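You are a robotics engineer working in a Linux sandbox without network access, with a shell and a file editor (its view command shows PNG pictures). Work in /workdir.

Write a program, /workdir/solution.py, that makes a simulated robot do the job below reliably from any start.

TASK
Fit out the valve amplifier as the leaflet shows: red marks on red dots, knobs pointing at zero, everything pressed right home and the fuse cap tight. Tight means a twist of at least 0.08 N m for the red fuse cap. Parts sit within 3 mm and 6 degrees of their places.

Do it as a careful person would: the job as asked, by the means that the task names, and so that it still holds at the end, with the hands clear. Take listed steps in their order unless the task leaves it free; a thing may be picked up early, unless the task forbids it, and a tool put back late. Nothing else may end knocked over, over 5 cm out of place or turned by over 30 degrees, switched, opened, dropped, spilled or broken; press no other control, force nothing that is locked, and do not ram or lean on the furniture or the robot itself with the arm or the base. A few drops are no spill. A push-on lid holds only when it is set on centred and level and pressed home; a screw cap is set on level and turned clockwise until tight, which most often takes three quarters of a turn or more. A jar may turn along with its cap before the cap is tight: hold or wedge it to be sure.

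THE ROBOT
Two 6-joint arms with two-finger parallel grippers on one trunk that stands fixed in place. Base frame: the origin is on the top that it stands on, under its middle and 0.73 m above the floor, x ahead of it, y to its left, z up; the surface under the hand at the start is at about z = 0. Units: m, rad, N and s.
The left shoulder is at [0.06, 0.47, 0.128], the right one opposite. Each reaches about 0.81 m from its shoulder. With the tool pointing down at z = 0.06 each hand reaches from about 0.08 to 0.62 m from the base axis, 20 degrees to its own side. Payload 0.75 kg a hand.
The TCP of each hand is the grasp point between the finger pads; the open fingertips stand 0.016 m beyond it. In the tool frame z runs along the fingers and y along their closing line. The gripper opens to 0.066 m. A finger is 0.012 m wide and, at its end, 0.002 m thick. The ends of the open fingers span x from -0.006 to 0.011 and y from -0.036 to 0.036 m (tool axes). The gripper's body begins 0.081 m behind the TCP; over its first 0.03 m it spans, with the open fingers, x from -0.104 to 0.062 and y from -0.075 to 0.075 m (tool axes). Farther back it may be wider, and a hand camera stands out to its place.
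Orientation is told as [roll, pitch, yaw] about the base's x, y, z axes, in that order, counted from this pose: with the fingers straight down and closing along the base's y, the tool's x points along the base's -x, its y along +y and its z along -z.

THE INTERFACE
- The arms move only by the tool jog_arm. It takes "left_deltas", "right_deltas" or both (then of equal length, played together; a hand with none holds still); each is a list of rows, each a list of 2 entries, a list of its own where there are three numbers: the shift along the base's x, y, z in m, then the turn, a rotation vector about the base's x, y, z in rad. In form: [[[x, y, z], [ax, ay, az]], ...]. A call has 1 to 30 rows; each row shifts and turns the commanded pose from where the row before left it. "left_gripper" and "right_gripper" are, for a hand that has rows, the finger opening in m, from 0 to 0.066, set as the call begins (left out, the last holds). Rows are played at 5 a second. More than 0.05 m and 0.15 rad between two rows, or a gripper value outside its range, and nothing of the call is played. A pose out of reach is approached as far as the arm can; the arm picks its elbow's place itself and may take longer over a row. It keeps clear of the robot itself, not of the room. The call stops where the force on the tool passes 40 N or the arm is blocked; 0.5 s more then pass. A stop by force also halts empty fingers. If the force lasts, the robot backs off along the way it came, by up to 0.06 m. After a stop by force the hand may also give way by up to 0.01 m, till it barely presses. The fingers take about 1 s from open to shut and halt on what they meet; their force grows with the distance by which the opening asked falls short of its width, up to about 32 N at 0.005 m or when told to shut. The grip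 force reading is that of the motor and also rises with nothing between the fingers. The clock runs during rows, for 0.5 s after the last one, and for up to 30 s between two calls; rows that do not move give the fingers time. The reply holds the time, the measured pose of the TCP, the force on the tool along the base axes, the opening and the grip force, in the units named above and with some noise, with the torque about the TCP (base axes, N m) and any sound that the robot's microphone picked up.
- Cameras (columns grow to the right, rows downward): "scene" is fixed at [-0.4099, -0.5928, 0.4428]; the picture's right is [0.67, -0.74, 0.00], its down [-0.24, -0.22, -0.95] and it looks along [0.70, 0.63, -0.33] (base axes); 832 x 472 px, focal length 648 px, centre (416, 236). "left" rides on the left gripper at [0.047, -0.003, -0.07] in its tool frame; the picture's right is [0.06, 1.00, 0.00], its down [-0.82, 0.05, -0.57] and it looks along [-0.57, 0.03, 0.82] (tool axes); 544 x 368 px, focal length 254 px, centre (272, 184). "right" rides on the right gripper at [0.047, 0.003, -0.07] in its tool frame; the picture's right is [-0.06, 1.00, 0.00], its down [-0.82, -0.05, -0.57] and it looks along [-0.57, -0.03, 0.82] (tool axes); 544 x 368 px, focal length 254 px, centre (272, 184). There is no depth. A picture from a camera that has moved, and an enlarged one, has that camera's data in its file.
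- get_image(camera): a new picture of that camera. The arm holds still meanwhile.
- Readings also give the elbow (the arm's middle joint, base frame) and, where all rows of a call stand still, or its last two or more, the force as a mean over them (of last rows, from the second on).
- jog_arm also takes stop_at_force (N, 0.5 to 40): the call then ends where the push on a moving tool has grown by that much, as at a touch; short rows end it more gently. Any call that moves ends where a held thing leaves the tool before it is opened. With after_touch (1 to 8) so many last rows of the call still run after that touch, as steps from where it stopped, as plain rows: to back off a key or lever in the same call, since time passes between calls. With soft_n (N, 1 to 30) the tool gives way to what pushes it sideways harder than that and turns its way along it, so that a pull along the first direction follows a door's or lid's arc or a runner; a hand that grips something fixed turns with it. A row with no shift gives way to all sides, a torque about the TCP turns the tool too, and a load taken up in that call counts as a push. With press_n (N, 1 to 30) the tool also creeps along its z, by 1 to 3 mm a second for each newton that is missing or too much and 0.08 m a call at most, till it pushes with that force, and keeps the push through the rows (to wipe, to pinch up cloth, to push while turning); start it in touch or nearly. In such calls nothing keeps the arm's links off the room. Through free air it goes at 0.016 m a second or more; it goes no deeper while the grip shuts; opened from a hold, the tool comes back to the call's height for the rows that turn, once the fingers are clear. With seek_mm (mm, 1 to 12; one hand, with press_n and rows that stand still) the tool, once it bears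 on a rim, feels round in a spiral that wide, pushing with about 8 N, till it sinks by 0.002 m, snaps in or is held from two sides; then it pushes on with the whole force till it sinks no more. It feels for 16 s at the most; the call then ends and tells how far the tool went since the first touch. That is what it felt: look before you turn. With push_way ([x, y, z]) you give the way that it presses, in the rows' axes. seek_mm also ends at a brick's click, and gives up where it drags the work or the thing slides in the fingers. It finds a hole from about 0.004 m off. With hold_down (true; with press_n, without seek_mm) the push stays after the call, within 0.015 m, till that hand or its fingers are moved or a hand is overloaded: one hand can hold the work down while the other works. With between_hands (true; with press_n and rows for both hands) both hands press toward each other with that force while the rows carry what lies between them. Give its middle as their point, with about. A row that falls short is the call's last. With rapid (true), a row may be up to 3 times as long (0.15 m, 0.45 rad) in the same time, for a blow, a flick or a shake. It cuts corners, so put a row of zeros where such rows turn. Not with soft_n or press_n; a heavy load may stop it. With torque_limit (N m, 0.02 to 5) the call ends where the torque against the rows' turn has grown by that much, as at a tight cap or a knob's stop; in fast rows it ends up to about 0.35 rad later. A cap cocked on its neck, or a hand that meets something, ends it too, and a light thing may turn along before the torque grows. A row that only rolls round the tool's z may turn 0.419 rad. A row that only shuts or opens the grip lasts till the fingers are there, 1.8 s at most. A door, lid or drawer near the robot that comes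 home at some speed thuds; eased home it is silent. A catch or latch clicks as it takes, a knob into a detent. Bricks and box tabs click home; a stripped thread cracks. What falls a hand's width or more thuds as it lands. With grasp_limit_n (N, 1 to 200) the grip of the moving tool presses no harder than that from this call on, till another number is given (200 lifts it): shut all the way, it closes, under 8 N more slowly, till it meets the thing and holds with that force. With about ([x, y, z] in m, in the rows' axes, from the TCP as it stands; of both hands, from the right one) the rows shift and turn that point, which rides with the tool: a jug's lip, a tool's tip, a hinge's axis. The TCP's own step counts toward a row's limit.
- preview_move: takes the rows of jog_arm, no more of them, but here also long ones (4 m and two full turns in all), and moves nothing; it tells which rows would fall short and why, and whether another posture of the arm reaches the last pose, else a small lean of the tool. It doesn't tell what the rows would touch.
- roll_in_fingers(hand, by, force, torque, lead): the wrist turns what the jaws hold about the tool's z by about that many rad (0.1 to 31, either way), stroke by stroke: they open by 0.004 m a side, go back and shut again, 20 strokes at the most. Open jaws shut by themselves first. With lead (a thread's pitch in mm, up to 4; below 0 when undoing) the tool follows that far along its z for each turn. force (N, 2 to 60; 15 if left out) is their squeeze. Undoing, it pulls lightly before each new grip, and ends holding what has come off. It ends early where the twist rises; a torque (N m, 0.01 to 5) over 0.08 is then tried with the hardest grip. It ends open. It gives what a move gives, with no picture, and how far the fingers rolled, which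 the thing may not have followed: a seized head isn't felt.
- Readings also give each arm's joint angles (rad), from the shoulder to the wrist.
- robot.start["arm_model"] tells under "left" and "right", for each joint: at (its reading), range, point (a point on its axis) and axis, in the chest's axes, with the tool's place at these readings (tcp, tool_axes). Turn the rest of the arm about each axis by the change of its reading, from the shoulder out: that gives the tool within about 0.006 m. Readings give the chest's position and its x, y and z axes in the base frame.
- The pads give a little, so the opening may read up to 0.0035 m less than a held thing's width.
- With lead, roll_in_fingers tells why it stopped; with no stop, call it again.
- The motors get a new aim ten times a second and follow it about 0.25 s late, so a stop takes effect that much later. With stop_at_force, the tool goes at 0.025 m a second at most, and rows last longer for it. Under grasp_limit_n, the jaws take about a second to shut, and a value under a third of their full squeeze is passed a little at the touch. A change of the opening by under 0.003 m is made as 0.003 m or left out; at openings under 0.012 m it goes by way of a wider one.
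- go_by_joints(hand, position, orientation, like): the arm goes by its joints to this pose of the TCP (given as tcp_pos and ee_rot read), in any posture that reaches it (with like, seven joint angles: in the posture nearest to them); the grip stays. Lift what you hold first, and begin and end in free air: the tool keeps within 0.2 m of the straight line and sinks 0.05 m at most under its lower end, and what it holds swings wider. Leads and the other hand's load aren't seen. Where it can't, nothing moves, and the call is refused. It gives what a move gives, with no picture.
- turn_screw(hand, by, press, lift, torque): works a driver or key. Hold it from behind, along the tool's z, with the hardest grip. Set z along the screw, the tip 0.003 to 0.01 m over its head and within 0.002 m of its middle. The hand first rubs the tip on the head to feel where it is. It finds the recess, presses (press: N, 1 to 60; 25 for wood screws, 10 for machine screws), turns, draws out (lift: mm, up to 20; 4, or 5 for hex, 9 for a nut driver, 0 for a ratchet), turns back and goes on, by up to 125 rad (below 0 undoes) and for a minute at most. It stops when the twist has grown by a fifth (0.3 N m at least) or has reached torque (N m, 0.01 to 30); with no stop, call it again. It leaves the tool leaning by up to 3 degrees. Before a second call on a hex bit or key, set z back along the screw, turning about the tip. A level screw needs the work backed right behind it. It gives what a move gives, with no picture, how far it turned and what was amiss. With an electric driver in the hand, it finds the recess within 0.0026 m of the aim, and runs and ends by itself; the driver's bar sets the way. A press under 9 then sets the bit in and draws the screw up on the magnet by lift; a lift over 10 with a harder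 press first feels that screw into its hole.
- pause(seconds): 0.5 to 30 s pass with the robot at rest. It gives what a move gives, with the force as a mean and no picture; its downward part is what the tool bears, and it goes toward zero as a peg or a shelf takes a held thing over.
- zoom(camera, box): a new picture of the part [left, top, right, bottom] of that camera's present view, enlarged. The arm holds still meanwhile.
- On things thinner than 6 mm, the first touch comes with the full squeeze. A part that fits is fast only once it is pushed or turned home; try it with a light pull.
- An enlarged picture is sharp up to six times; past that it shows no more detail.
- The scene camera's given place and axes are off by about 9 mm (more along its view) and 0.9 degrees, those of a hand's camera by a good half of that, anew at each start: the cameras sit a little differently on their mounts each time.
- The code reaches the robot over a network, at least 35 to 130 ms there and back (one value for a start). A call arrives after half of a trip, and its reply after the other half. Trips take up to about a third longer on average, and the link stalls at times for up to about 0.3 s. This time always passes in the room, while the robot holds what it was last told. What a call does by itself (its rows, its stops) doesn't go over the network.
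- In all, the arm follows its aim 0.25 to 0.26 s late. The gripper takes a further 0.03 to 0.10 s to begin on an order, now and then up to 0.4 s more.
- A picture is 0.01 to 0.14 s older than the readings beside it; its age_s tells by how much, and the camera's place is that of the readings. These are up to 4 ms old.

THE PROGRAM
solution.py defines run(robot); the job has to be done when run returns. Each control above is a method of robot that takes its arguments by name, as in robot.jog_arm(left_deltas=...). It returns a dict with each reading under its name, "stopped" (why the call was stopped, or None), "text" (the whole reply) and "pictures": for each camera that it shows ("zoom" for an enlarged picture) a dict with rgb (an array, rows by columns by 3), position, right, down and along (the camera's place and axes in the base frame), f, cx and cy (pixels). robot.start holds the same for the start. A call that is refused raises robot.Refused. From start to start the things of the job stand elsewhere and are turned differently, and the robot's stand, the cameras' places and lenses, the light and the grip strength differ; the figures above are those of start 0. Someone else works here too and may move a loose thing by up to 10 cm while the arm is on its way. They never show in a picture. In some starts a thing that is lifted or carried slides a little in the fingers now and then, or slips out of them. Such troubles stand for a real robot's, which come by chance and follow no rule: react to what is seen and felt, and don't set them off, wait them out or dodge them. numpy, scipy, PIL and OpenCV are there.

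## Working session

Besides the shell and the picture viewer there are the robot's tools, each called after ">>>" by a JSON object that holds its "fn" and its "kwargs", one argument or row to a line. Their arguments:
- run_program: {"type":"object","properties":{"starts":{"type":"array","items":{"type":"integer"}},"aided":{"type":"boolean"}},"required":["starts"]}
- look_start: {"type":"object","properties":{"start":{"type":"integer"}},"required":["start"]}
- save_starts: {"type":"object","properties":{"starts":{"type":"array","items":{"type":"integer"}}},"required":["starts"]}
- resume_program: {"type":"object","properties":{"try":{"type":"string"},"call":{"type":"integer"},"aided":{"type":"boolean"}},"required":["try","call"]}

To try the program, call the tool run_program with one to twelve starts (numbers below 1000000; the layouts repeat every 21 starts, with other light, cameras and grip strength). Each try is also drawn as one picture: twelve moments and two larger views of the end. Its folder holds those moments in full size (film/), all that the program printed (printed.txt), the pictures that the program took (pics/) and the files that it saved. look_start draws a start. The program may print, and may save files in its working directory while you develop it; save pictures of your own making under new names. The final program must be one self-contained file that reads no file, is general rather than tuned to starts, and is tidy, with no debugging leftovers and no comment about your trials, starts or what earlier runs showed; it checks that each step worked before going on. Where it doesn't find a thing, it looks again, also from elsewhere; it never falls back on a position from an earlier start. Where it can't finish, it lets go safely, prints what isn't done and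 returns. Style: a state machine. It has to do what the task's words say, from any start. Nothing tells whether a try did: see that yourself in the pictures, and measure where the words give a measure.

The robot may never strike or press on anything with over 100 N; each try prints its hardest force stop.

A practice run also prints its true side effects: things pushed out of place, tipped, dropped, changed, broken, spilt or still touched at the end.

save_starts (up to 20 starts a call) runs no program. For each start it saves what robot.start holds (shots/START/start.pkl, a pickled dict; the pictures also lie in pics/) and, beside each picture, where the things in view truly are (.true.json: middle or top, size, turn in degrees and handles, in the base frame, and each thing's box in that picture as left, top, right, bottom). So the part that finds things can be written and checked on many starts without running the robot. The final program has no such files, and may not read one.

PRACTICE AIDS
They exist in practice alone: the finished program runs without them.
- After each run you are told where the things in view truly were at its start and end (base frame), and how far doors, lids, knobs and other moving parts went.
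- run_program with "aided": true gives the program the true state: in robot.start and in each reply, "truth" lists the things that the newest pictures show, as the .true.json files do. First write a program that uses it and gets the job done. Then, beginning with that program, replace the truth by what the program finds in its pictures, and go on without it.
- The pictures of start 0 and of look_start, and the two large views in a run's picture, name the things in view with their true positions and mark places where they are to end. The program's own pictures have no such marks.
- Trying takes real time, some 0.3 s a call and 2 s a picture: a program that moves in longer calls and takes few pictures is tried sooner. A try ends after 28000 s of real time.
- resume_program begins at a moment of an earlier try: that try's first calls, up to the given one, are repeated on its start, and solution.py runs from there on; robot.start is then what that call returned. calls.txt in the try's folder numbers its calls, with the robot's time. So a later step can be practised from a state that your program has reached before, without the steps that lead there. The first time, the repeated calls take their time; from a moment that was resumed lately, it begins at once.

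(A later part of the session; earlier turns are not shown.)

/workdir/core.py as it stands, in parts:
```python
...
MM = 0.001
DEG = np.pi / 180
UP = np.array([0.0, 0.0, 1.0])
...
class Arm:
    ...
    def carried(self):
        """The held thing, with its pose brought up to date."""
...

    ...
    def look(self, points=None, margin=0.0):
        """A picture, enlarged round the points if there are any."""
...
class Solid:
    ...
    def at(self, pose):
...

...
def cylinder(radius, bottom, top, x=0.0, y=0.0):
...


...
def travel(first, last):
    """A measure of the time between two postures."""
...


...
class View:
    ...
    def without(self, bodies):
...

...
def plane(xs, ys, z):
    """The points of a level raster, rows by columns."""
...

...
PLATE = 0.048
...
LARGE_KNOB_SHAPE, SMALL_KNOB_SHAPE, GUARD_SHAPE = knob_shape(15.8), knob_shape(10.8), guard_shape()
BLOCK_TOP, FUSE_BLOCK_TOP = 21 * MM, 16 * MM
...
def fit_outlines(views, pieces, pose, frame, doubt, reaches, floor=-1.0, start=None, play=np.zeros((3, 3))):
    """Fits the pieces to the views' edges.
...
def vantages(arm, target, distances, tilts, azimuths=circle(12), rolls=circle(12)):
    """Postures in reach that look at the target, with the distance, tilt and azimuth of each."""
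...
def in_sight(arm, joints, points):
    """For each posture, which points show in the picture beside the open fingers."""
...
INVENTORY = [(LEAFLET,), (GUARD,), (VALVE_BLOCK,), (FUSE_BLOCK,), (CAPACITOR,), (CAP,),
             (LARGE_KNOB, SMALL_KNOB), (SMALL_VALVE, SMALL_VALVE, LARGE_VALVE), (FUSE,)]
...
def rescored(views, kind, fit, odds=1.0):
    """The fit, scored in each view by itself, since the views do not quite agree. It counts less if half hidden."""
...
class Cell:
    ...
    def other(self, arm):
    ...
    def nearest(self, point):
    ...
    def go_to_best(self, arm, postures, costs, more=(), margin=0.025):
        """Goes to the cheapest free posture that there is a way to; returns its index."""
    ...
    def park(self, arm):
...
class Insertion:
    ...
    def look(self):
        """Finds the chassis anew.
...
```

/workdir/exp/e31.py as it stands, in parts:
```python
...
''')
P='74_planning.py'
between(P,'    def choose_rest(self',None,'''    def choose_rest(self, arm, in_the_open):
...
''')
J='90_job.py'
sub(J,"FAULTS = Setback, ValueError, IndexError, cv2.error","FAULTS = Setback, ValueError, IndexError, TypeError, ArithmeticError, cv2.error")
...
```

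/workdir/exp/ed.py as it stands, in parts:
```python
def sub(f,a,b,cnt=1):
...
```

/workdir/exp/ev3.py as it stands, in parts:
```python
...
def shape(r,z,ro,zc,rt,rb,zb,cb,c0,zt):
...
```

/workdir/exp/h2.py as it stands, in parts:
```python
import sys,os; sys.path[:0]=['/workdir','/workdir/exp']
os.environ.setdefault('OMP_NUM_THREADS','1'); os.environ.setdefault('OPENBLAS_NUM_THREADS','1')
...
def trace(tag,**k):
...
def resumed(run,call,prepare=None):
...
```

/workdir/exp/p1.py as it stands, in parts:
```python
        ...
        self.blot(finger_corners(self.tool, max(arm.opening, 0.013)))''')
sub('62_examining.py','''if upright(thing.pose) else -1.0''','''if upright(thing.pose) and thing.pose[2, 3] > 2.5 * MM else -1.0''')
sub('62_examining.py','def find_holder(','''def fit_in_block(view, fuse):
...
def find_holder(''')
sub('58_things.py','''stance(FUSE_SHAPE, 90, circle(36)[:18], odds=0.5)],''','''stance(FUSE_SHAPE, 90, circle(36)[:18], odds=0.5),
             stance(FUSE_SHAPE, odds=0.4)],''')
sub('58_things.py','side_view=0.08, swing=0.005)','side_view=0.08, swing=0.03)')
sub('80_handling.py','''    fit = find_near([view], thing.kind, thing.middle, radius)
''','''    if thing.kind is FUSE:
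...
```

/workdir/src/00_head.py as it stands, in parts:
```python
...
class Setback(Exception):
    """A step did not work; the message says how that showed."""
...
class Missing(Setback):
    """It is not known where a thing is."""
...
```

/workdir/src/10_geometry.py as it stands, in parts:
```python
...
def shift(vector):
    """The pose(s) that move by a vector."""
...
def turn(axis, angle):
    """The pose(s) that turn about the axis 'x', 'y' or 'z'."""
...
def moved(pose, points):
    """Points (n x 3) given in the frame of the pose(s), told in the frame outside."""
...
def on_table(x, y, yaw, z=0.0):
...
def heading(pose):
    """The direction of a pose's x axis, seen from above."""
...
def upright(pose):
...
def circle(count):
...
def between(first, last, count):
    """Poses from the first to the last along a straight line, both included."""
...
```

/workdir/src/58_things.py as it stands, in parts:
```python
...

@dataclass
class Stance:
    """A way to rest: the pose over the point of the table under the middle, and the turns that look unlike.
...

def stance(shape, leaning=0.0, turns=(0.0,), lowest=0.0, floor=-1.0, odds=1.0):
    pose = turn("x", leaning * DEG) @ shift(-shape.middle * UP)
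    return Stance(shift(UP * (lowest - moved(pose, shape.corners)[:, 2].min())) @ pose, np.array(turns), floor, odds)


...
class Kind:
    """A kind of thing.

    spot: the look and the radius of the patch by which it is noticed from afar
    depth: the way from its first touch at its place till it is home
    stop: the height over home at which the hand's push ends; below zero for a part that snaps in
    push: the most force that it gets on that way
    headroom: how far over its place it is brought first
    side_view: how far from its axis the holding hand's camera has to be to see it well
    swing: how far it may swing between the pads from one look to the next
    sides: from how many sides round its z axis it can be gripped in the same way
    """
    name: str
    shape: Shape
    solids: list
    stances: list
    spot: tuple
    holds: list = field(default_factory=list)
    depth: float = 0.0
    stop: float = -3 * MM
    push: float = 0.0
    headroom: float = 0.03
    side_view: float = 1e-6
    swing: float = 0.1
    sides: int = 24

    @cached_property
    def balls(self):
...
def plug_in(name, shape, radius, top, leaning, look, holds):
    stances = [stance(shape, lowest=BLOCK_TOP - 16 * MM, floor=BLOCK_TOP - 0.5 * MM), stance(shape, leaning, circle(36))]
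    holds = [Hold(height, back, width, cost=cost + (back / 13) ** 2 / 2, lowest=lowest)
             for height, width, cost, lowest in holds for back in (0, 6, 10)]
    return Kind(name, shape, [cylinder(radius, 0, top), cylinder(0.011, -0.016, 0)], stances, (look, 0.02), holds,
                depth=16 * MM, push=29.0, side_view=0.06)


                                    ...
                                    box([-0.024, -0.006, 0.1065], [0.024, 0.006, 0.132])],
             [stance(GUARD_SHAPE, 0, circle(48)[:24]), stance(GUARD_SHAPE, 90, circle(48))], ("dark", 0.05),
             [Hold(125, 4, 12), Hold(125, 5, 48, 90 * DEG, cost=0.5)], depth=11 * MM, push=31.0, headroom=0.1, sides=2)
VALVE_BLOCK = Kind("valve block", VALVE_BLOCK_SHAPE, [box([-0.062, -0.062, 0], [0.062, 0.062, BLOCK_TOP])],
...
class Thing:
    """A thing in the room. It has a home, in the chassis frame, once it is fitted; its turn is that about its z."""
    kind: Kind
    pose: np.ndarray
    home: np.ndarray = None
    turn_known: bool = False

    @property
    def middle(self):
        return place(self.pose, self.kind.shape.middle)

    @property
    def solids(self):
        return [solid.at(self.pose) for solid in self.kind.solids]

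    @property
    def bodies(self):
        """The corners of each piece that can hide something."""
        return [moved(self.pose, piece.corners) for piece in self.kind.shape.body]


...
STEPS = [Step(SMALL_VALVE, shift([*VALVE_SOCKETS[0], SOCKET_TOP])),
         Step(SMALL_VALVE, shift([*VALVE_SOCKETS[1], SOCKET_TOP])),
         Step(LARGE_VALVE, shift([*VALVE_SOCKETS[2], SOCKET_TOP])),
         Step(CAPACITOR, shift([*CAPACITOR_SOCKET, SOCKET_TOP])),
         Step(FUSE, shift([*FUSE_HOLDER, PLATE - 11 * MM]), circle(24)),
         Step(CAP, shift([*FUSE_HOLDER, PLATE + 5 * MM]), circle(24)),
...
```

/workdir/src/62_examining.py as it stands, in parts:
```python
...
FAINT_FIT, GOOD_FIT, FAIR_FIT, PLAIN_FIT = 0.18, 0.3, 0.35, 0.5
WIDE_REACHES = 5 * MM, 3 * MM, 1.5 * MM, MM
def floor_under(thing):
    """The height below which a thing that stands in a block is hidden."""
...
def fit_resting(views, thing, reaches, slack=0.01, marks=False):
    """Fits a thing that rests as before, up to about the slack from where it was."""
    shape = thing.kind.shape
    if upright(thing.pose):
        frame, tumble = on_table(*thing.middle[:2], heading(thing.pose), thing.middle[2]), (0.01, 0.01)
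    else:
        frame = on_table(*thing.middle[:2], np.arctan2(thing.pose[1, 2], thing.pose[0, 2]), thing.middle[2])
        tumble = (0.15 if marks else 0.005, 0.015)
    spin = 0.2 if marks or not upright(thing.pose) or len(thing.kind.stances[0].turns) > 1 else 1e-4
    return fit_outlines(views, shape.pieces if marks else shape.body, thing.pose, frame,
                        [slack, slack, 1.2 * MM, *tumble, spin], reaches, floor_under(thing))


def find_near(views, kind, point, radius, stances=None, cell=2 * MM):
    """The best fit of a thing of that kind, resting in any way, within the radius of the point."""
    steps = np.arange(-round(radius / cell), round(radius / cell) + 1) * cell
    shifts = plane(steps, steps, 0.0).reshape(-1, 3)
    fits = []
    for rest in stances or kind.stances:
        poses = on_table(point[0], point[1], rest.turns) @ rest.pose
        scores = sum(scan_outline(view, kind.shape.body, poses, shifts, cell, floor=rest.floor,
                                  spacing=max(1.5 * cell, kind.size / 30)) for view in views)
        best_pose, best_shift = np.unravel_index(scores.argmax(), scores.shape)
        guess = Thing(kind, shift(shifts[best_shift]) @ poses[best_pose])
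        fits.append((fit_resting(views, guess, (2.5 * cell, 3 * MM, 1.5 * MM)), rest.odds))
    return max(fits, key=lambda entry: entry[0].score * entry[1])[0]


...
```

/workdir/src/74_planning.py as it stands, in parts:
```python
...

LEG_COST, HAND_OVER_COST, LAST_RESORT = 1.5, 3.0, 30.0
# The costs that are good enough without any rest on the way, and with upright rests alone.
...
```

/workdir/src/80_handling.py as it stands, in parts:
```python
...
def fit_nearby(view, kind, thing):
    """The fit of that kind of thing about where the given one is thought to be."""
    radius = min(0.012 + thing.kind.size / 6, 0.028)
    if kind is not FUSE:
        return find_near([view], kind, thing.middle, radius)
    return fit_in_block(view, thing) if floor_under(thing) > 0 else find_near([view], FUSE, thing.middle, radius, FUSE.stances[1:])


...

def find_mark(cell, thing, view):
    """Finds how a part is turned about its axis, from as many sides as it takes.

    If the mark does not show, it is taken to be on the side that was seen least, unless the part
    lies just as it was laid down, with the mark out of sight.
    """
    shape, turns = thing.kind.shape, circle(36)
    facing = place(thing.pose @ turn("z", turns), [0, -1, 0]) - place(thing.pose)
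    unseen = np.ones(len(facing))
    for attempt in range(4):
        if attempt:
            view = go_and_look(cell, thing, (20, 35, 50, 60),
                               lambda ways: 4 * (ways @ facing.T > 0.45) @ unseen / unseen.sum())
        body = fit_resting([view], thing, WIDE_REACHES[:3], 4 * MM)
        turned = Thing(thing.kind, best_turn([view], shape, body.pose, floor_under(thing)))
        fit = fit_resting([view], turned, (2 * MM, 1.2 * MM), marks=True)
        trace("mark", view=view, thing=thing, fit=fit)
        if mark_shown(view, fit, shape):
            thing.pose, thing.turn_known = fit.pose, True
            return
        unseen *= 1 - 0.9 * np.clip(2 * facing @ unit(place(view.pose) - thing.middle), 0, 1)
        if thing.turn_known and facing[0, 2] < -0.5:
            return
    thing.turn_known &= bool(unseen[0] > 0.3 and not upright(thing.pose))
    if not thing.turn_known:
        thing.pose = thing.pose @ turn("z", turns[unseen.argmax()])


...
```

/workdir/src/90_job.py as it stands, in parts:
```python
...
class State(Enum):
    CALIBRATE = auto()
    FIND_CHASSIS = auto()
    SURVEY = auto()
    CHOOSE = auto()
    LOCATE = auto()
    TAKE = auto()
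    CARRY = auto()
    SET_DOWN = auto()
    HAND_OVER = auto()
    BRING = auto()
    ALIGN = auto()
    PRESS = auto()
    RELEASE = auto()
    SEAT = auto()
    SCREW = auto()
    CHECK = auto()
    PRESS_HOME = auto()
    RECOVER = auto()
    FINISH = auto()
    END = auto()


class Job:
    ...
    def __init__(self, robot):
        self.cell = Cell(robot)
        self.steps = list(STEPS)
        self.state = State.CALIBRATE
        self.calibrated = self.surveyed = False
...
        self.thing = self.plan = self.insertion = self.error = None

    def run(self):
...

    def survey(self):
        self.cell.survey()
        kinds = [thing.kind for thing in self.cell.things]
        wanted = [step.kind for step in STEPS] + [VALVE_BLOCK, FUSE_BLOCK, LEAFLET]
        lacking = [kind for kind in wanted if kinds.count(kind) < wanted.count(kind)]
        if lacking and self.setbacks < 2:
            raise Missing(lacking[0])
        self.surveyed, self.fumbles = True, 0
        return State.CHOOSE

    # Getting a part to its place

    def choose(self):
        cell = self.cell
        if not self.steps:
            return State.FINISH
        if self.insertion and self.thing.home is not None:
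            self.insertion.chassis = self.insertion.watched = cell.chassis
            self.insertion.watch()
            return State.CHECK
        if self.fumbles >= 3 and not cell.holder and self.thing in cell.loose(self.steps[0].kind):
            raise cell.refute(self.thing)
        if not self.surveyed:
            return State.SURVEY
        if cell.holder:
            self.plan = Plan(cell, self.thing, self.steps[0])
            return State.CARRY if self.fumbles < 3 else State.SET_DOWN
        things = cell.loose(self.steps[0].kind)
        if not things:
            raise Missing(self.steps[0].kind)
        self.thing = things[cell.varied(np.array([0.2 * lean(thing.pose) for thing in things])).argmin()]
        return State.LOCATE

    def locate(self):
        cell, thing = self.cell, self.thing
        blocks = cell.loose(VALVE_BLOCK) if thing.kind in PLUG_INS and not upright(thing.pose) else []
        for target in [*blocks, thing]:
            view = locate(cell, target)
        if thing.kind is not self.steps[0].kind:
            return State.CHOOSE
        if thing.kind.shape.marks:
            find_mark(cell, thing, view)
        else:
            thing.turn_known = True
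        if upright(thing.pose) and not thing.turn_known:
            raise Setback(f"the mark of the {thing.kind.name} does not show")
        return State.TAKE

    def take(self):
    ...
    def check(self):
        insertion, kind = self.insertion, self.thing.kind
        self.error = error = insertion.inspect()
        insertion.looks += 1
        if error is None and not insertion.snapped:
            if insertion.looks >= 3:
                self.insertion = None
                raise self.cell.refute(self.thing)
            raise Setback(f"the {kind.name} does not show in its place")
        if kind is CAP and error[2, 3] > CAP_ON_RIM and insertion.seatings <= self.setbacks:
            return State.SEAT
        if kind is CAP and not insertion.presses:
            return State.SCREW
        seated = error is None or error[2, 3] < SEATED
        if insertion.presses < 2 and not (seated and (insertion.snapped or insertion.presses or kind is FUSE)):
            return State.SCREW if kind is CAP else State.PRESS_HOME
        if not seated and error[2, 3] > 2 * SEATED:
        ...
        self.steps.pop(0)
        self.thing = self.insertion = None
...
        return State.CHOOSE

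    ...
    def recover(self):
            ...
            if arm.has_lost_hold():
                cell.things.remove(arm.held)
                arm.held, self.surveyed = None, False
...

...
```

View /workdir/v/a.png

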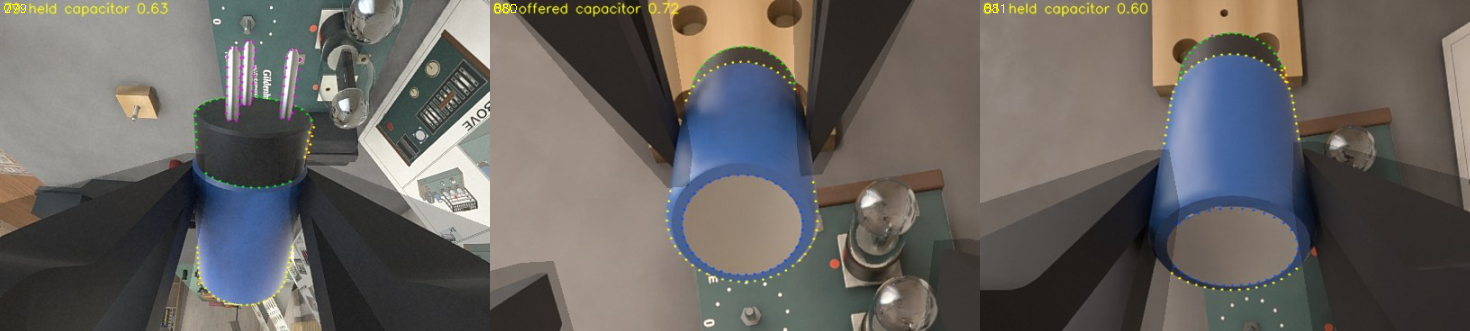

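```bash
cd /workdir && cat > /tmp/e3.py <<'EOF'
import sys; sys.path.insert(0,'/workdir/exp')
from ed import *
sub('74_planning.py','LEG_COST, HAND_OVER_COST, LAST_RESORT = 1.5, 3.0, 30.0','LEG_COST, HAND_OVER_COST, LAST_RESORT = 1.5, 2.6, 30.0')
between('58_things.py','def stance(shape','@dataclass\nclass Hold','''def stance(shape, leaning=0.0, turns=(0.0,), lowest=0.0, floor=-1.0, odds=1.0, axis="x"):
    pose = turn(axis, leaning * DEG) @ shift(-shape.middle * UP)
    return Stance(shift(UP * (lowest - moved(pose, shape.corners)[:, 2].min())) @ pose, np.array(turns), floor, odds)


''')
sub('58_things.py','''    spot: the look and''','''    perches: further stances, on or against the block or the chassis, in which it may end when it falls
    spot: the look and''')
sub('58_things.py','''    holds: list = field(default_factory=list)
''','''    holds: list = field(default_factory=list)
    perches: list = field(default_factory=list)
''')
sub('58_things.py','''    return Kind(name, shape, [cylinder(radius, 0, top), cylinder(0.011, -0.016, 0)], stances, (look, 0.02), holds,
''','''    perches = [stance(shape, angle, circle(24), lowest, odds=0.85) for lowest, angles in
               ((0.0, (45, 70, 110, 135)), (BLOCK_TOP, (70, 90, 110)), (PLATE, (75, 90, 105))) for angle in angles]
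    return Kind(name, shape, [cylinder(radius, 0, top), cylinder(0.011, -0.016, 0)], stances, (look, 0.02), holds, perches,
''')
sub('58_things.py','''             [stance(GUARD_SHAPE, 0, circle(48)[:24]), stance(GUARD_SHAPE, 90, circle(48))], ("dark", 0.05),
''','''             [stance(GUARD_SHAPE, 0, circle(48)[:24]), stance(GUARD_SHAPE, 90, circle(48)),
              stance(GUARD_SHAPE, 90, circle(48), odds=0.8, axis="y")], ("dark", 0.05),
''')
sub('58_things.py','''    @property
    def solids(self):
        return [solid.at(self.pose)''','''    @property
    def perched(self):
        """Whether it lies higher than it would on the table."""
        return bool(self.kind.perches) and not upright(self.pose) and self.middle[2] > 0.023

    @property
    def solids(self):
        return [solid.at(self.pose)''')
between('62_examining.py','    shape = thing.kind.shape\n    if upright','def find_near','''    shape = thing.kind.shape
    if upright(thing.pose):
        frame, tumble = on_table(*thing.middle[:2], heading(thing.pose), thing.middle[2]), (0.01, 0.01)
    else:
        frame = on_table(*thing.middle[:2], np.arctan2(thing.pose[1, 2], thing.pose[0, 2]), thing.middle[2])
        tumble = (0.15 if marks else 0.005, 8 * slack if thing.perched else 0.015)
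    spin = 0.2 if marks or not upright(thing.pose) or len(thing.kind.stances[0].turns) > 1 else 1e-4
    return fit_outlines(views, shape.pieces if marks else shape.body, thing.pose, frame,
                        [slack, slack, slack if thing.perched else 1.2 * MM, *tumble, spin], reaches, floor_under(thing))


''')
sub('80_handling.py','''        return find_near([view], kind, thing.middle, radius)
    return fit_in''','''        return find_near([view], kind, thing.middle, radius, kind.stances + kind.perches * thing.perched)
    return fit_in''')
sub('80_handling.py','''def find_mark(cell, thing, view):''','''def search_near(cell, kind, point, radius=0.09):
    """Looks for a part round the point, however it may have come to rest there; returns it, or None."""
    arm, steps = cell.nearest(point), np.linspace(-radius, radius, 5)
    area = plane(point[0] + steps, point[1] + steps, 0.03).reshape(-1, 3)
    joints, _, tilt, _ = vantages(arm, area.mean(0), [0.28, 0.34], DEG * np.array([5, 18, 30]))
    cell.park(cell.other(arm))
    costs = 0.1 * travel(arm.joints, joints) + 2 * tilt - 4 * in_sight(arm, joints, area).mean(1)
    cell.go_to_best(arm, joints, costs, [cylinder(2 * radius, 0, 0.165, *point[:2])])
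    view = arm.look(area, kind.size / 3).without([body for thing in cell.things if thing.kind.holds for body in thing.bodies])
    stances = [rest for rest in kind.stances + kind.perches if rest.floor < 0]
    found = Thing(kind, find_near([view], kind, point, radius, stances, 1.5 * MM + kind.size / 40).pose)
    fit = rescored([view], kind, fit_resting([view], found, WIDE_REACHES[1:]))
    trace("search", view=view, thing=found, fit=replace(fit, support=np.zeros(len(kind.shape.body))))
    return Thing(kind, fit.pose) if fit.score > FAIR_FIT else None


def find_mark(cell, thing, view):''')
sub('90_job.py','''    SURVEY = auto()
''','''    SURVEY = auto()
    SEARCH = auto()
''')
sub('90_job.py','''        self.calibrated = self.surveyed = False''','''        self.calibrated = self.surveyed = self.searched = False''')
sub('90_job.py','''        self.thing = self.plan = self.insertion = self.error = None
''','''        self.thing = self.last_had = self.plan = self.insertion = self.error = None

    @property
    def lacking(self):
        """The kinds of things of which fewer are known than there are."""
        known = [thing.kind for thing in self.cell.things]
        return [kind for group in INVENTORY for kind in group if known.count(kind) < group.count(kind)]
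''')
between('90_job.py','    def survey(self):','    # Getting a part','''    def survey(self):
        self.cell.survey()
        if self.lacking and self.setbacks < 2:
            raise Missing(self.lacking[0])
        self.surveyed, self.searched, self.fumbles = True, False, 0
        return State.CHOOSE

    def search(self):
        self.searched = True
        thing = search_near(self.cell, self.last_had.kind, self.last_had.middle)
        if thing:
            self.cell.things.append(thing)
            self.surveyed, self.fumbles = True, 0
        return State.CHOOSE

''')
sub('90_job.py','''        if not self.surveyed:
            return State.SURVEY
''','''        if not self.surveyed:
            lost = self.last_had and self.last_had.kind in self.lacking
            return State.SEARCH if lost and not self.searched else State.SURVEY
''')
sub('90_job.py','''            raise Setback(f"the mark of the {thing.kind.name} does not show")
''','''            raise Setback(f"the mark of the {thing.kind.name} does not show")
        self.last_had = thing
''')
sub('90_job.py','''        self.fumbles = self.lowerings = 0
''','''        self.fumbles, self.lowerings, self.searched = 0, 0, False
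''')
sub('90_job.py','self.thing = self.insertion = None\n','self.thing = self.last_had = self.insertion = None\n')
sub('90_job.py','cell.things.remove(arm.held)','cell.things.remove(arm.carried())')
EOF
python3 /tmp/e3.py && python3 build.py && grep -n "def upright" -A3 src/10_geometry.py; ls runs/033_start92/cp | sort -n | tr '\n' ' ' | cut -c1-600; cat > solution.py <<'EOF'
import sys; sys.path[:0]=['/workdir','/workdir/exp']
import h2
def prep(j):
    j.legs=0; j.searched=False; j.last_had=j.thing; j.steps=[h2.STEPS[3]]
def run(robot): h2.resumed('033_start92',817,prep)(robot)
EOF
```

```text
3104 lines
72:def upright(pose):
73-    return lean(pose) < 45 * DEG
74-
75-
0.pkl 73.pkl 116.pkl 124.pkl 133.pkl 157.pkl 160.pkl 170.pkl 182.pkl 198.pkl 219.pkl 224.pkl 241.pkl 243.pkl 245.pkl 253.pkl 262.pkl 280.pkl 283.pkl 295.pkl 309.pkl 328.pkl 342.pkl 344.pkl 346.pkl 355.pkl 359.pkl 365.pkl 369.pkl 404.pkl 414.pkl 419.pkl 463.pkl 474.pkl 480.pkl 515.pkl 526.pkl 532.pkl 573.pkl 581.pkl 585.pkl 632.pkl 640.pkl 652.pkl 675.pkl 678.pkl 687.pkl 700.pkl 713.pkl 729.pkl 731.pkl 733.pkl 742.pkl 752.pkl 771.pkl 774.pkl 783.pkl 793.pkl 800.pkl 817.pkl 821.pkl 825.pkl 866.pkl 872.pkl 912.pkl 918.pkl 967.pkl 973.pkl 1017.pkl 1023.pkl 1061.pkl 1067.pkl 1112.pkl 1118.pkl 1159.
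```

>>> {"fn": "resume_program", "kwargs": {
  "try": "033_start92",
  "call": 817,
  "aided": true
}}

```text
start 92: the program ran to its end; ended at 1690 s after 356 calls; force stops 0; side effects: none; picture: runs/035_start92/film.png
truly, at the start (base frame, m): amplifier chassis middle [0.38, 0.016, 0.048], turned -87.0 degrees; ceramic fuse middle [0.244, -0.161, 0.021], turned -85.0 degrees; small valve middle [0.389, 0.411, 0.015], turned -177.0 degrees; small valve middle [0.206, 0.275, 0.015], turned 147.0 degrees; large valve middle [0.39, 0.274, 0.018], turned 168.0 degrees; red fuse cap middle [0.227, -0.236, 0.011], turned -108.0 degrees; large cream knob middle [0.201, 0.158, 0.01], turned -58.0 degrees; small cream knob middle [0.133, 0.029, 0.01], turned -39.0 degrees; valve guard middle [0.445, -0.304, 0.032], turned -7.0 degrees; beech fuse block middle [0.244, -0.161, 0.008], turned -85.0 degrees; beech valve block middle [0.305, 0.27, 0.011], turned -90.0 degrees; leaflet middle [0.584, 0.02, 0.133], turned -90.0 degrees; green dotted key middle [0.365, -0.398, 0.009], turned -89.0 degrees
truly, at the end (base frame, m): amplifier chassis middle [0.38, 0.016, 0.048], turned -87.0 degrees; ceramic fuse middle [0.244, -0.161, 0.021], turned -85.0 degrees; small valve middle [0.4, 0.121, 0.08], turned -88.0 degrees; small valve middle [0.403, 0.073, 0.08], turned -87.0 degrees; large valve middle [0.406, 0.021, 0.089], turned -88.0 degrees; blue can capacitor middle [0.338, 0.301, 0.047], turned -91.0 degrees; red fuse cap middle [0.227, -0.236, 0.011], turned -108.0 degrees; large cream knob middle [0.201, 0.158, 0.01], turned -58.0 degrees; small cream knob middle [0.133, 0.029, 0.01], turned -39.0 degrees; valve guard middle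 [0.445, -0.304, 0.032], turned -7.0 degrees; black key middle [0.22, -0.445, 0.015], turned -89.0 degrees; black key middle [0.22, -0.5, 0.015], turned -92.0 degrees; purple dotted key middle [0.365, -0.452, 0.009], turned -90.0 degrees; green dotted key middle [0.365, -0.398, 0.009], turned -89.0 degrees; black key middle [0.22, -0.555, 0.015], turned -86.0 degrees; orange dotted key middle [0.365, -0.506, 0.009], turned -91.0 degrees
```

```bash
cd /workdir; python3 st.py 035 | cut -c1-200 | head -20; python3 lg.py 035_start92 817 1000 | cut -c1-180 | head -80
```

```text
# 035_start92
   [820|1248] SETBACK LOCATE Missing the capacitor has to be looked for | locate:2956 locate:2267
   [874|1314] SETBACK CHOOSE Missing the capacitor has to be looked for | choose:2948
   [1119|1636] SETBACK LOCATE TypeError can't multiply sequence by non-int of type 'numpy.bool' | locate:2956 locate:2255 fit_nearby:2243
   [1170|1689] PRINT Not done: capacitor
   [1173|1689] END cpu 59 rss 313
   done: 
[817|1245] == CHOOSE capacitor cpu 1
[817|1245] == LOCATE capacitor cpu 1
[820|1248] locate [1] capacitor 0.16 d [-34.6 -5.2 -4.9 82.3 40.8 41.3] 
[820|1248] SETBACK LOCATE Missing the capacitor has to be looked for | locate:2956 locate:2267
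[820|1248] == RECOVER capacitor cpu 2
[820|1248] == FIND_CHASSIS capacitor cpu 2
[825|1257] chassis left 29 [379.4 16.5 -0.2 -0.1 -0 -86.8] ([0.38, 0.016, 0.048], -87.0)
[825|1257] == CHOOSE capacitor cpu 2
[825|1257] == SEARCH capacitor cpu 2
[828|1259] search [2] capacitor 0.83 d [0 0 0.1 -0 -0 0] 
[828|1259] == CHOOSE capacitor cpu 7
[828|1259] == LOCATE capacitor cpu 7
[831|1267] locate [3] capacitor 0.13 d [4.5 -14.7 4.4 -42.1 -3.7 -10.4] 
[831|1267] SETBACK LOCATE Missing the capacitor has to be looked for | locate:2956 locate:2267
[831|1267] == RECOVER capacitor cpu 7
[831|1267] == FIND_CHASSIS capacitor cpu 7
[835|1271] chassis left 29 [380.7 16.5 0.3 0 -0.1 -86.8] ([0.38, 0.016, 0.048], -87.0)
[835|1271] == CHOOSE capacitor cpu 8
[835|1271] == SURVEY capacitor cpu 8
[874|1314] survey 4 15 leaflet 3; guard 3; valve block 3; fuse block 2; fuse cap 3; large knob 1; small knob 1; fuse 3 clutter 11
[874|1314] == CHOOSE capacitor cpu 12
[874|1314] SETBACK CHOOSE Missing the capacitor has to be looked for | choose:2948
[874|1314] == RECOVER capacitor cpu 12
[874|1314] == FIND_CHASSIS capacitor cpu 12
[880|1327] chassis left 29 [379.4 16.4 0.2 -0 -0 -86.8] ([0.38, 0.016, 0.048], -87.0)
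[880|1327] == CHOOSE capacitor cpu 12
[880|1327] == SEARCH capacitor cpu 12
[883|1331] search [16] capacitor 0.86 d [-0 0 0.1 -0 0 -0] 
[883|1331] == CHOOSE capacitor cpu 16
[883|1331] == LOCATE capacitor cpu 16
[886|1339] locate [17] capacitor 0.14 d [34 -25.7 6.9 19.2 -131.9 -60.4] 
[886|1339] SETBACK LOCATE Missing the capacitor has to be looked for | locate:2956 locate:2267
[886|1339] == RECOVER capacitor cpu 17
[886|1339] == FIND_CHASSIS capacitor cpu 17
[891|1348] chassis left 29 [379.3 16.7 -2 -0 0.1 -86.7] ([0.38, 0.016, 0.048], -87.0)
[891|1348] == CHOOSE capacitor cpu 17
[891|1348] == SURVEY capacitor cpu 17
[933|1394] survey 18 30 leaflet 3; guard 3; valve block 2; fuse block 1; fuse cap 3; large knob 1; small knob 1; fuse 2 clutter 6
[933|1394] == CHOOSE capacitor cpu 21
[933|1394] SETBACK CHOOSE Missing the capacitor has to be looked for | choose:2948
[933|1394] == RECOVER capacitor cpu 21
[933|1394] == FIND_CHASSIS capacitor cpu 21
[939|1406] chassis left 31 [379.7 16 -0.2 -0.1 -0.1 -86.9] ([0.38, 0.016, 0.048], -87.0)
[939|1406] == CHOOSE capacitor cpu 22
[939|1406] == SEARCH capacitor cpu 22
[942|1410] search [31] capacitor 0.80 d [-0 0 0 -0 0 -0] 
[942|1410] == CHOOSE capacitor cpu 26
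[942|1410] == LOCATE capacitor cpu 26
[945|1418] locate [32] capacitor 0.12 d [7.5 -15.1 4.1 -42.2 -3.7 -10.5] 
[945|1418] SETBACK LOCATE Missing the capacitor has to be looked for | locate:2956 locate:2267
[945|1418] == RECOVER capacitor cpu 27
[945|1418] == FIND_CHASSIS capacitor cpu 27
[949|1422] chassis left 30 [379.2 17.8 -0.2 0 0.1 -86.6] ([0.38, 0.016, 0.048], -87.0)
[949|1422] == CHOOSE capacitor cpu 27
[949|1422] == SURVEY capacitor cpu 27
[996|1469] survey 33 47 leaflet 4; guard 4; valve block 5; fuse block 2; fuse cap 2; large knob 2; small knob 2; fuse 3 clutter 10
[996|1469] == CHOOSE capacitor cpu 31
[996|1469] SETBACK CHOOSE Missing the capacitor has to be looked for | choose:2948
[996|1469] == RECOVER capacitor cpu 31
[996|1469] == FIND_CHASSIS capacitor cpu 31
```

```bash
cd /workdir; wc -l src/*.py; cat src/90_job.py
```

```text
    40 src/00_head.py
     2 src/01_trace.py
   122 src/10_geometry.py
    59 src/20_kinematics.py
   310 src/30_arm.py
   171 src/40_space.py
    98 src/50_view.py
   170 src/52_chassis.py
   106 src/54_shapes.py
   150 src/56_fitting.py
   228 src/58_things.py
    60 src/60_looking.py
   104 src/62_examining.py
   145 src/64_finding.py
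   199 src/70_cell.py
   215 src/74_planning.py
   256 src/80_handling.py
   256 src/84_inserting.py
    99 src/86_screwing.py
   276 src/90_job.py
  3066 total
# ------------------------------------------------------------------------------------------------
# The job as a state machine. Each state does one thing, checks it, and names the next state.
# ------------------------------------------------------------------------------------------------

SETBACKS_PER_STEP = 14
SEATED = 1.5 * MM
# A picture that makes no sense can also fail in the arithmetic.
FAULTS = Setback, ValueError, IndexError, TypeError, ArithmeticError, cv2.error


class State(Enum):
    CALIBRATE = auto()
    FIND_CHASSIS = auto()
    SURVEY = auto()
    SEARCH = auto()
    CHOOSE = auto()
    LOCATE = auto()
    TAKE = auto()
    CARRY = auto()
    SET_DOWN = auto()
    HAND_OVER = auto()
    BRING = auto()
    ALIGN = auto()
    PRESS = auto()
    RELEASE = auto()
    SEAT = auto()
    SCREW = auto()
    CHECK = auto()
    PRESS_HOME = auto()
    RECOVER = auto()
    FINISH = auto()
    END = auto()


class Job:
    """Setbacks and legs of the way are counted for each step, fumbles and lowerings since a part was last taken."""

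    def __init__(self, robot):
        self.cell = Cell(robot)
        self.steps = list(STEPS)
        self.state = State.CALIBRATE
        self.calibrated = self.surveyed = self.searched = False
        self.setbacks = self.legs = self.fumbles = self.lowerings = 0
        self.thing = self.last_had = self.plan = self.insertion = self.error = None

    @property
    def lacking(self):
        """The kinds of things of which fewer are known than there are."""
        known = [thing.kind for thing in self.cell.things]
        return [kind for group in INVENTORY for kind in group if known.count(kind) < group.count(kind)]

    def run(self):
        while self.state is not State.END:
            trace("state", job=self)
            try:
                self.state = getattr(self, self.state.name.lower())()
            except FAULTS as setback:
                self.note(setback)
                self.state = State.CHOOSE if isinstance(setback, Slid) else State.RECOVER
                if self.setbacks > SETBACKS_PER_STEP:
                    self.state = State.FINISH

    def note(self, setback):
        print(f"{self.state.name}: {setback}")
        trace("setback", setback=setback, job=self)
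        self.setbacks += 1
        self.fumbles += not isinstance(setback, Slid)
        self.cell.unrest = min(0.4 * self.setbacks, 1.6)
        self.surveyed &= not isinstance(setback, Missing)

    # Getting to know the cell

    def calibrate(self):
        self.cell.calibrate()
        self.calibrated = True
        return State.SURVEY

    def find_chassis(self):
        cell = self.cell
        arm = cell.other(cell.holder) if cell.holder else cell.nearest(place(cell.chassis))
        cell.park(cell.other(arm))
        cell.find_chassis(arm, CALIBRATED)
        return State.CHOOSE

    def survey(self):
        self.cell.survey()
        if self.lacking and self.setbacks < 2:
            raise Missing(self.lacking[0])
        self.surveyed, self.searched, self.fumbles = True, False, 0
        return State.CHOOSE

    def search(self):
        self.searched = True
        thing = search_near(self.cell, self.last_had.kind, self.last_had.middle)
        if thing:
            self.cell.things.append(thing)
            self.surveyed, self.fumbles = True, 0
        return State.CHOOSE

    # Getting a part to its place

    def choose(self):
        cell = self.cell
        if not self.steps:
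            return State.FINISH
        if self.insertion and self.thing.home is not None:
            self.insertion.chassis = self.insertion.watched = cell.chassis
            self.insertion.watch()
            return State.CHECK
        if self.fumbles >= 3 and not cell.holder and self.thing in cell.loose(self.steps[0].kind):
            raise cell.refute(self.thing)
        if not self.surveyed:
            lost = self.last_had and self.last_had.kind in self.lacking
            return State.SEARCH if lost and not self.searched else State.SURVEY
        if cell.holder:
            self.plan = Plan(cell, self.thing, self.steps[0])
            return State.CARRY if self.fumbles < 3 else State.SET_DOWN
        things = cell.loose(self.steps[0].kind)
        if not things:
            raise Missing(self.steps[0].kind)
        self.thing = things[cell.varied(np.array([0.2 * lean(thing.pose) for thing in things])).argmin()]
        return State.LOCATE

    def locate(self):
        cell, thing = self.cell, self.thing
        blocks = cell.loose(VALVE_BLOCK) if thing.kind in PLUG_INS and not upright(thing.pose) else []
        for target in [*blocks, thing]:
            view = locate(cell, target)
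        if thing.kind is not self.steps[0].kind:
            return State.CHOOSE
        if thing.kind.shape.marks:
            find_mark(cell, thing, view)
        else:
            thing.turn_known = True
        if upright(thing.pose) and not thing.turn_known:
            raise Setback(f"the mark of the {thing.kind.name} does not show")
        self.last_had = thing
        return State.TAKE

    def take(self):
        self.plan = Plan(self.cell, self.thing, self.steps[0])
        arm, grip = self.plan.choose_grip()
        take(self.cell, arm, self.thing, grip)
        self.fumbles, self.lowerings, self.searched = 0, 0, False
        return State.CARRY

    def carry(self):
        return (State.SET_DOWN, State.BRING, State.HAND_OVER)[self.plan.costs_ahead(self.cell.holder).argmin()]

    def set_down(self):
        arm = self.cell.holder
        self.lowerings += 1
        set_down(self.cell, arm, self.plan.choose_rest(arm, in_the_open=self.lowerings > 3))
        self.count_leg()
        return State.CHOOSE

    def hand_over(self):
        arm = self.cell.holder
        hand_over(self.cell, arm, self.plan.choose_taking(arm))
        self.count_leg()
        return State.CARRY

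    def count_leg(self):
        self.fumbles = 0
        self.legs += 1
        if self.legs > 4:
            raise Setback(f"the {self.thing.kind.name} has been passed on again and again")

    def bring(self):
        arm = self.cell.holder
        self.insertion = Insertion(self.cell, arm, self.plan.choose_home(arm))
        self.insertion.arrive()
        return State.ALIGN

    # Fitting it

    def align(self):
        self.insertion.align()
        return State.PRESS

    def press(self):
        if self.insertion.press() or not self.insertion.draw_out():
            return State.RELEASE
        self.insertion.try_anew()
        return State.ALIGN

    def release(self):
        self.thing.home = self.insertion.home
        let_go(self.cell, self.insertion.arm)
        self.cell.set_chassis(self.cell.chassis)
        return State.CHECK

    def seat(self):
        self.insertion.seatings += 1
        seat_cap(self.cell, self.thing, self.error[2, 3])
        self.insertion.watch()
        return State.CHECK

    def screw(self):
        screw_tight(self.cell, self.thing, max(self.error[2, 3], 0), self.insertion.easy_twists)
        self.insertion.presses += 1
        self.insertion.watch()
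        return State.CHECK

    def check(self):
        insertion, kind = self.insertion, self.thing.kind
        self.error = error = insertion.inspect()
        insertion.looks += 1
        if error is None and not insertion.snapped:
            if insertion.looks >= 3:
                self.insertion = None
                raise self.cell.refute(self.thing)
            raise Setback(f"the {kind.name} does not show in its place")
        if kind is CAP and error[2, 3] > CAP_ON_RIM and insertion.seatings <= self.setbacks:
            return State.SEAT
        if kind is CAP and not insertion.presses:
            return State.SCREW
        seated = error is None or error[2, 3] < SEATED
        if insertion.presses < 2 and not (seated and (insertion.snapped or insertion.presses or kind is FUSE)):
            return State.SCREW if kind is CAP else State.PRESS_HOME
        if not seated and error[2, 3] > 2 * SEATED:
            print(f"Not done: the {kind.name} stands {error[2, 3] / MM:.0f} mm proud.")
        trace("done", job=self)
        self.steps.pop(0)
        self.thing = self.last_had = self.insertion = None
        self.setbacks = self.legs = self.fumbles = self.cell.unrest = 0
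        return State.CHOOSE

    def press_home(self):
        self.insertion.press_home(max(self.error[2, 3], 0))
        self.insertion.watch()
        return State.CHECK

    # Setbacks, and the end

    def recover(self):
        """Frees both hands from what they touch, and forgets a part that has slipped out."""
        cell = self.cell
        for arm in cell.arms:
            if arm.has_lost_hold():
                cell.things.remove(arm.carried())
                arm.held, self.surveyed = None, False
        if self.insertion and self.insertion.at_its_place and not self.insertion.draw_out():
            return State.RELEASE
        for arm in cell.arms:
            if cell.room(arm) < 0.015:
                if not arm.held and arm.gap < MM:
                    arm.set_gap(arm.opening + 0.012)
                arm.back_off(UP if arm.held else -arm.tool[:3, 2])
        return State.FIND_CHASSIS if self.calibrated else State.CALIBRATE

    def finish(self):
        cell = self.cell
        for action in [self.free_hands, self.put_away, *(partial(cell.park, arm) for arm in cell.arms)]:
            for _ in range(3):
                try:
                    action()
                    break
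                except FAULTS as setback:
                    self.note(setback)
        print("Not done: " + ", ".join(step.kind.name for step in self.steps) if self.steps else "All parts are fitted.")
        return State.END

    def free_hands(self):
        if self.recover() is State.RELEASE:
            self.release()

    def put_away(self):
        """Sets a part that is still held down wherever it can rest."""
        arm = self.cell.holder
        if arm:
            set_down(self.cell, arm, self.plan.choose_rest(arm, in_the_open=True))


def run(robot):
    Job(robot).run()
```

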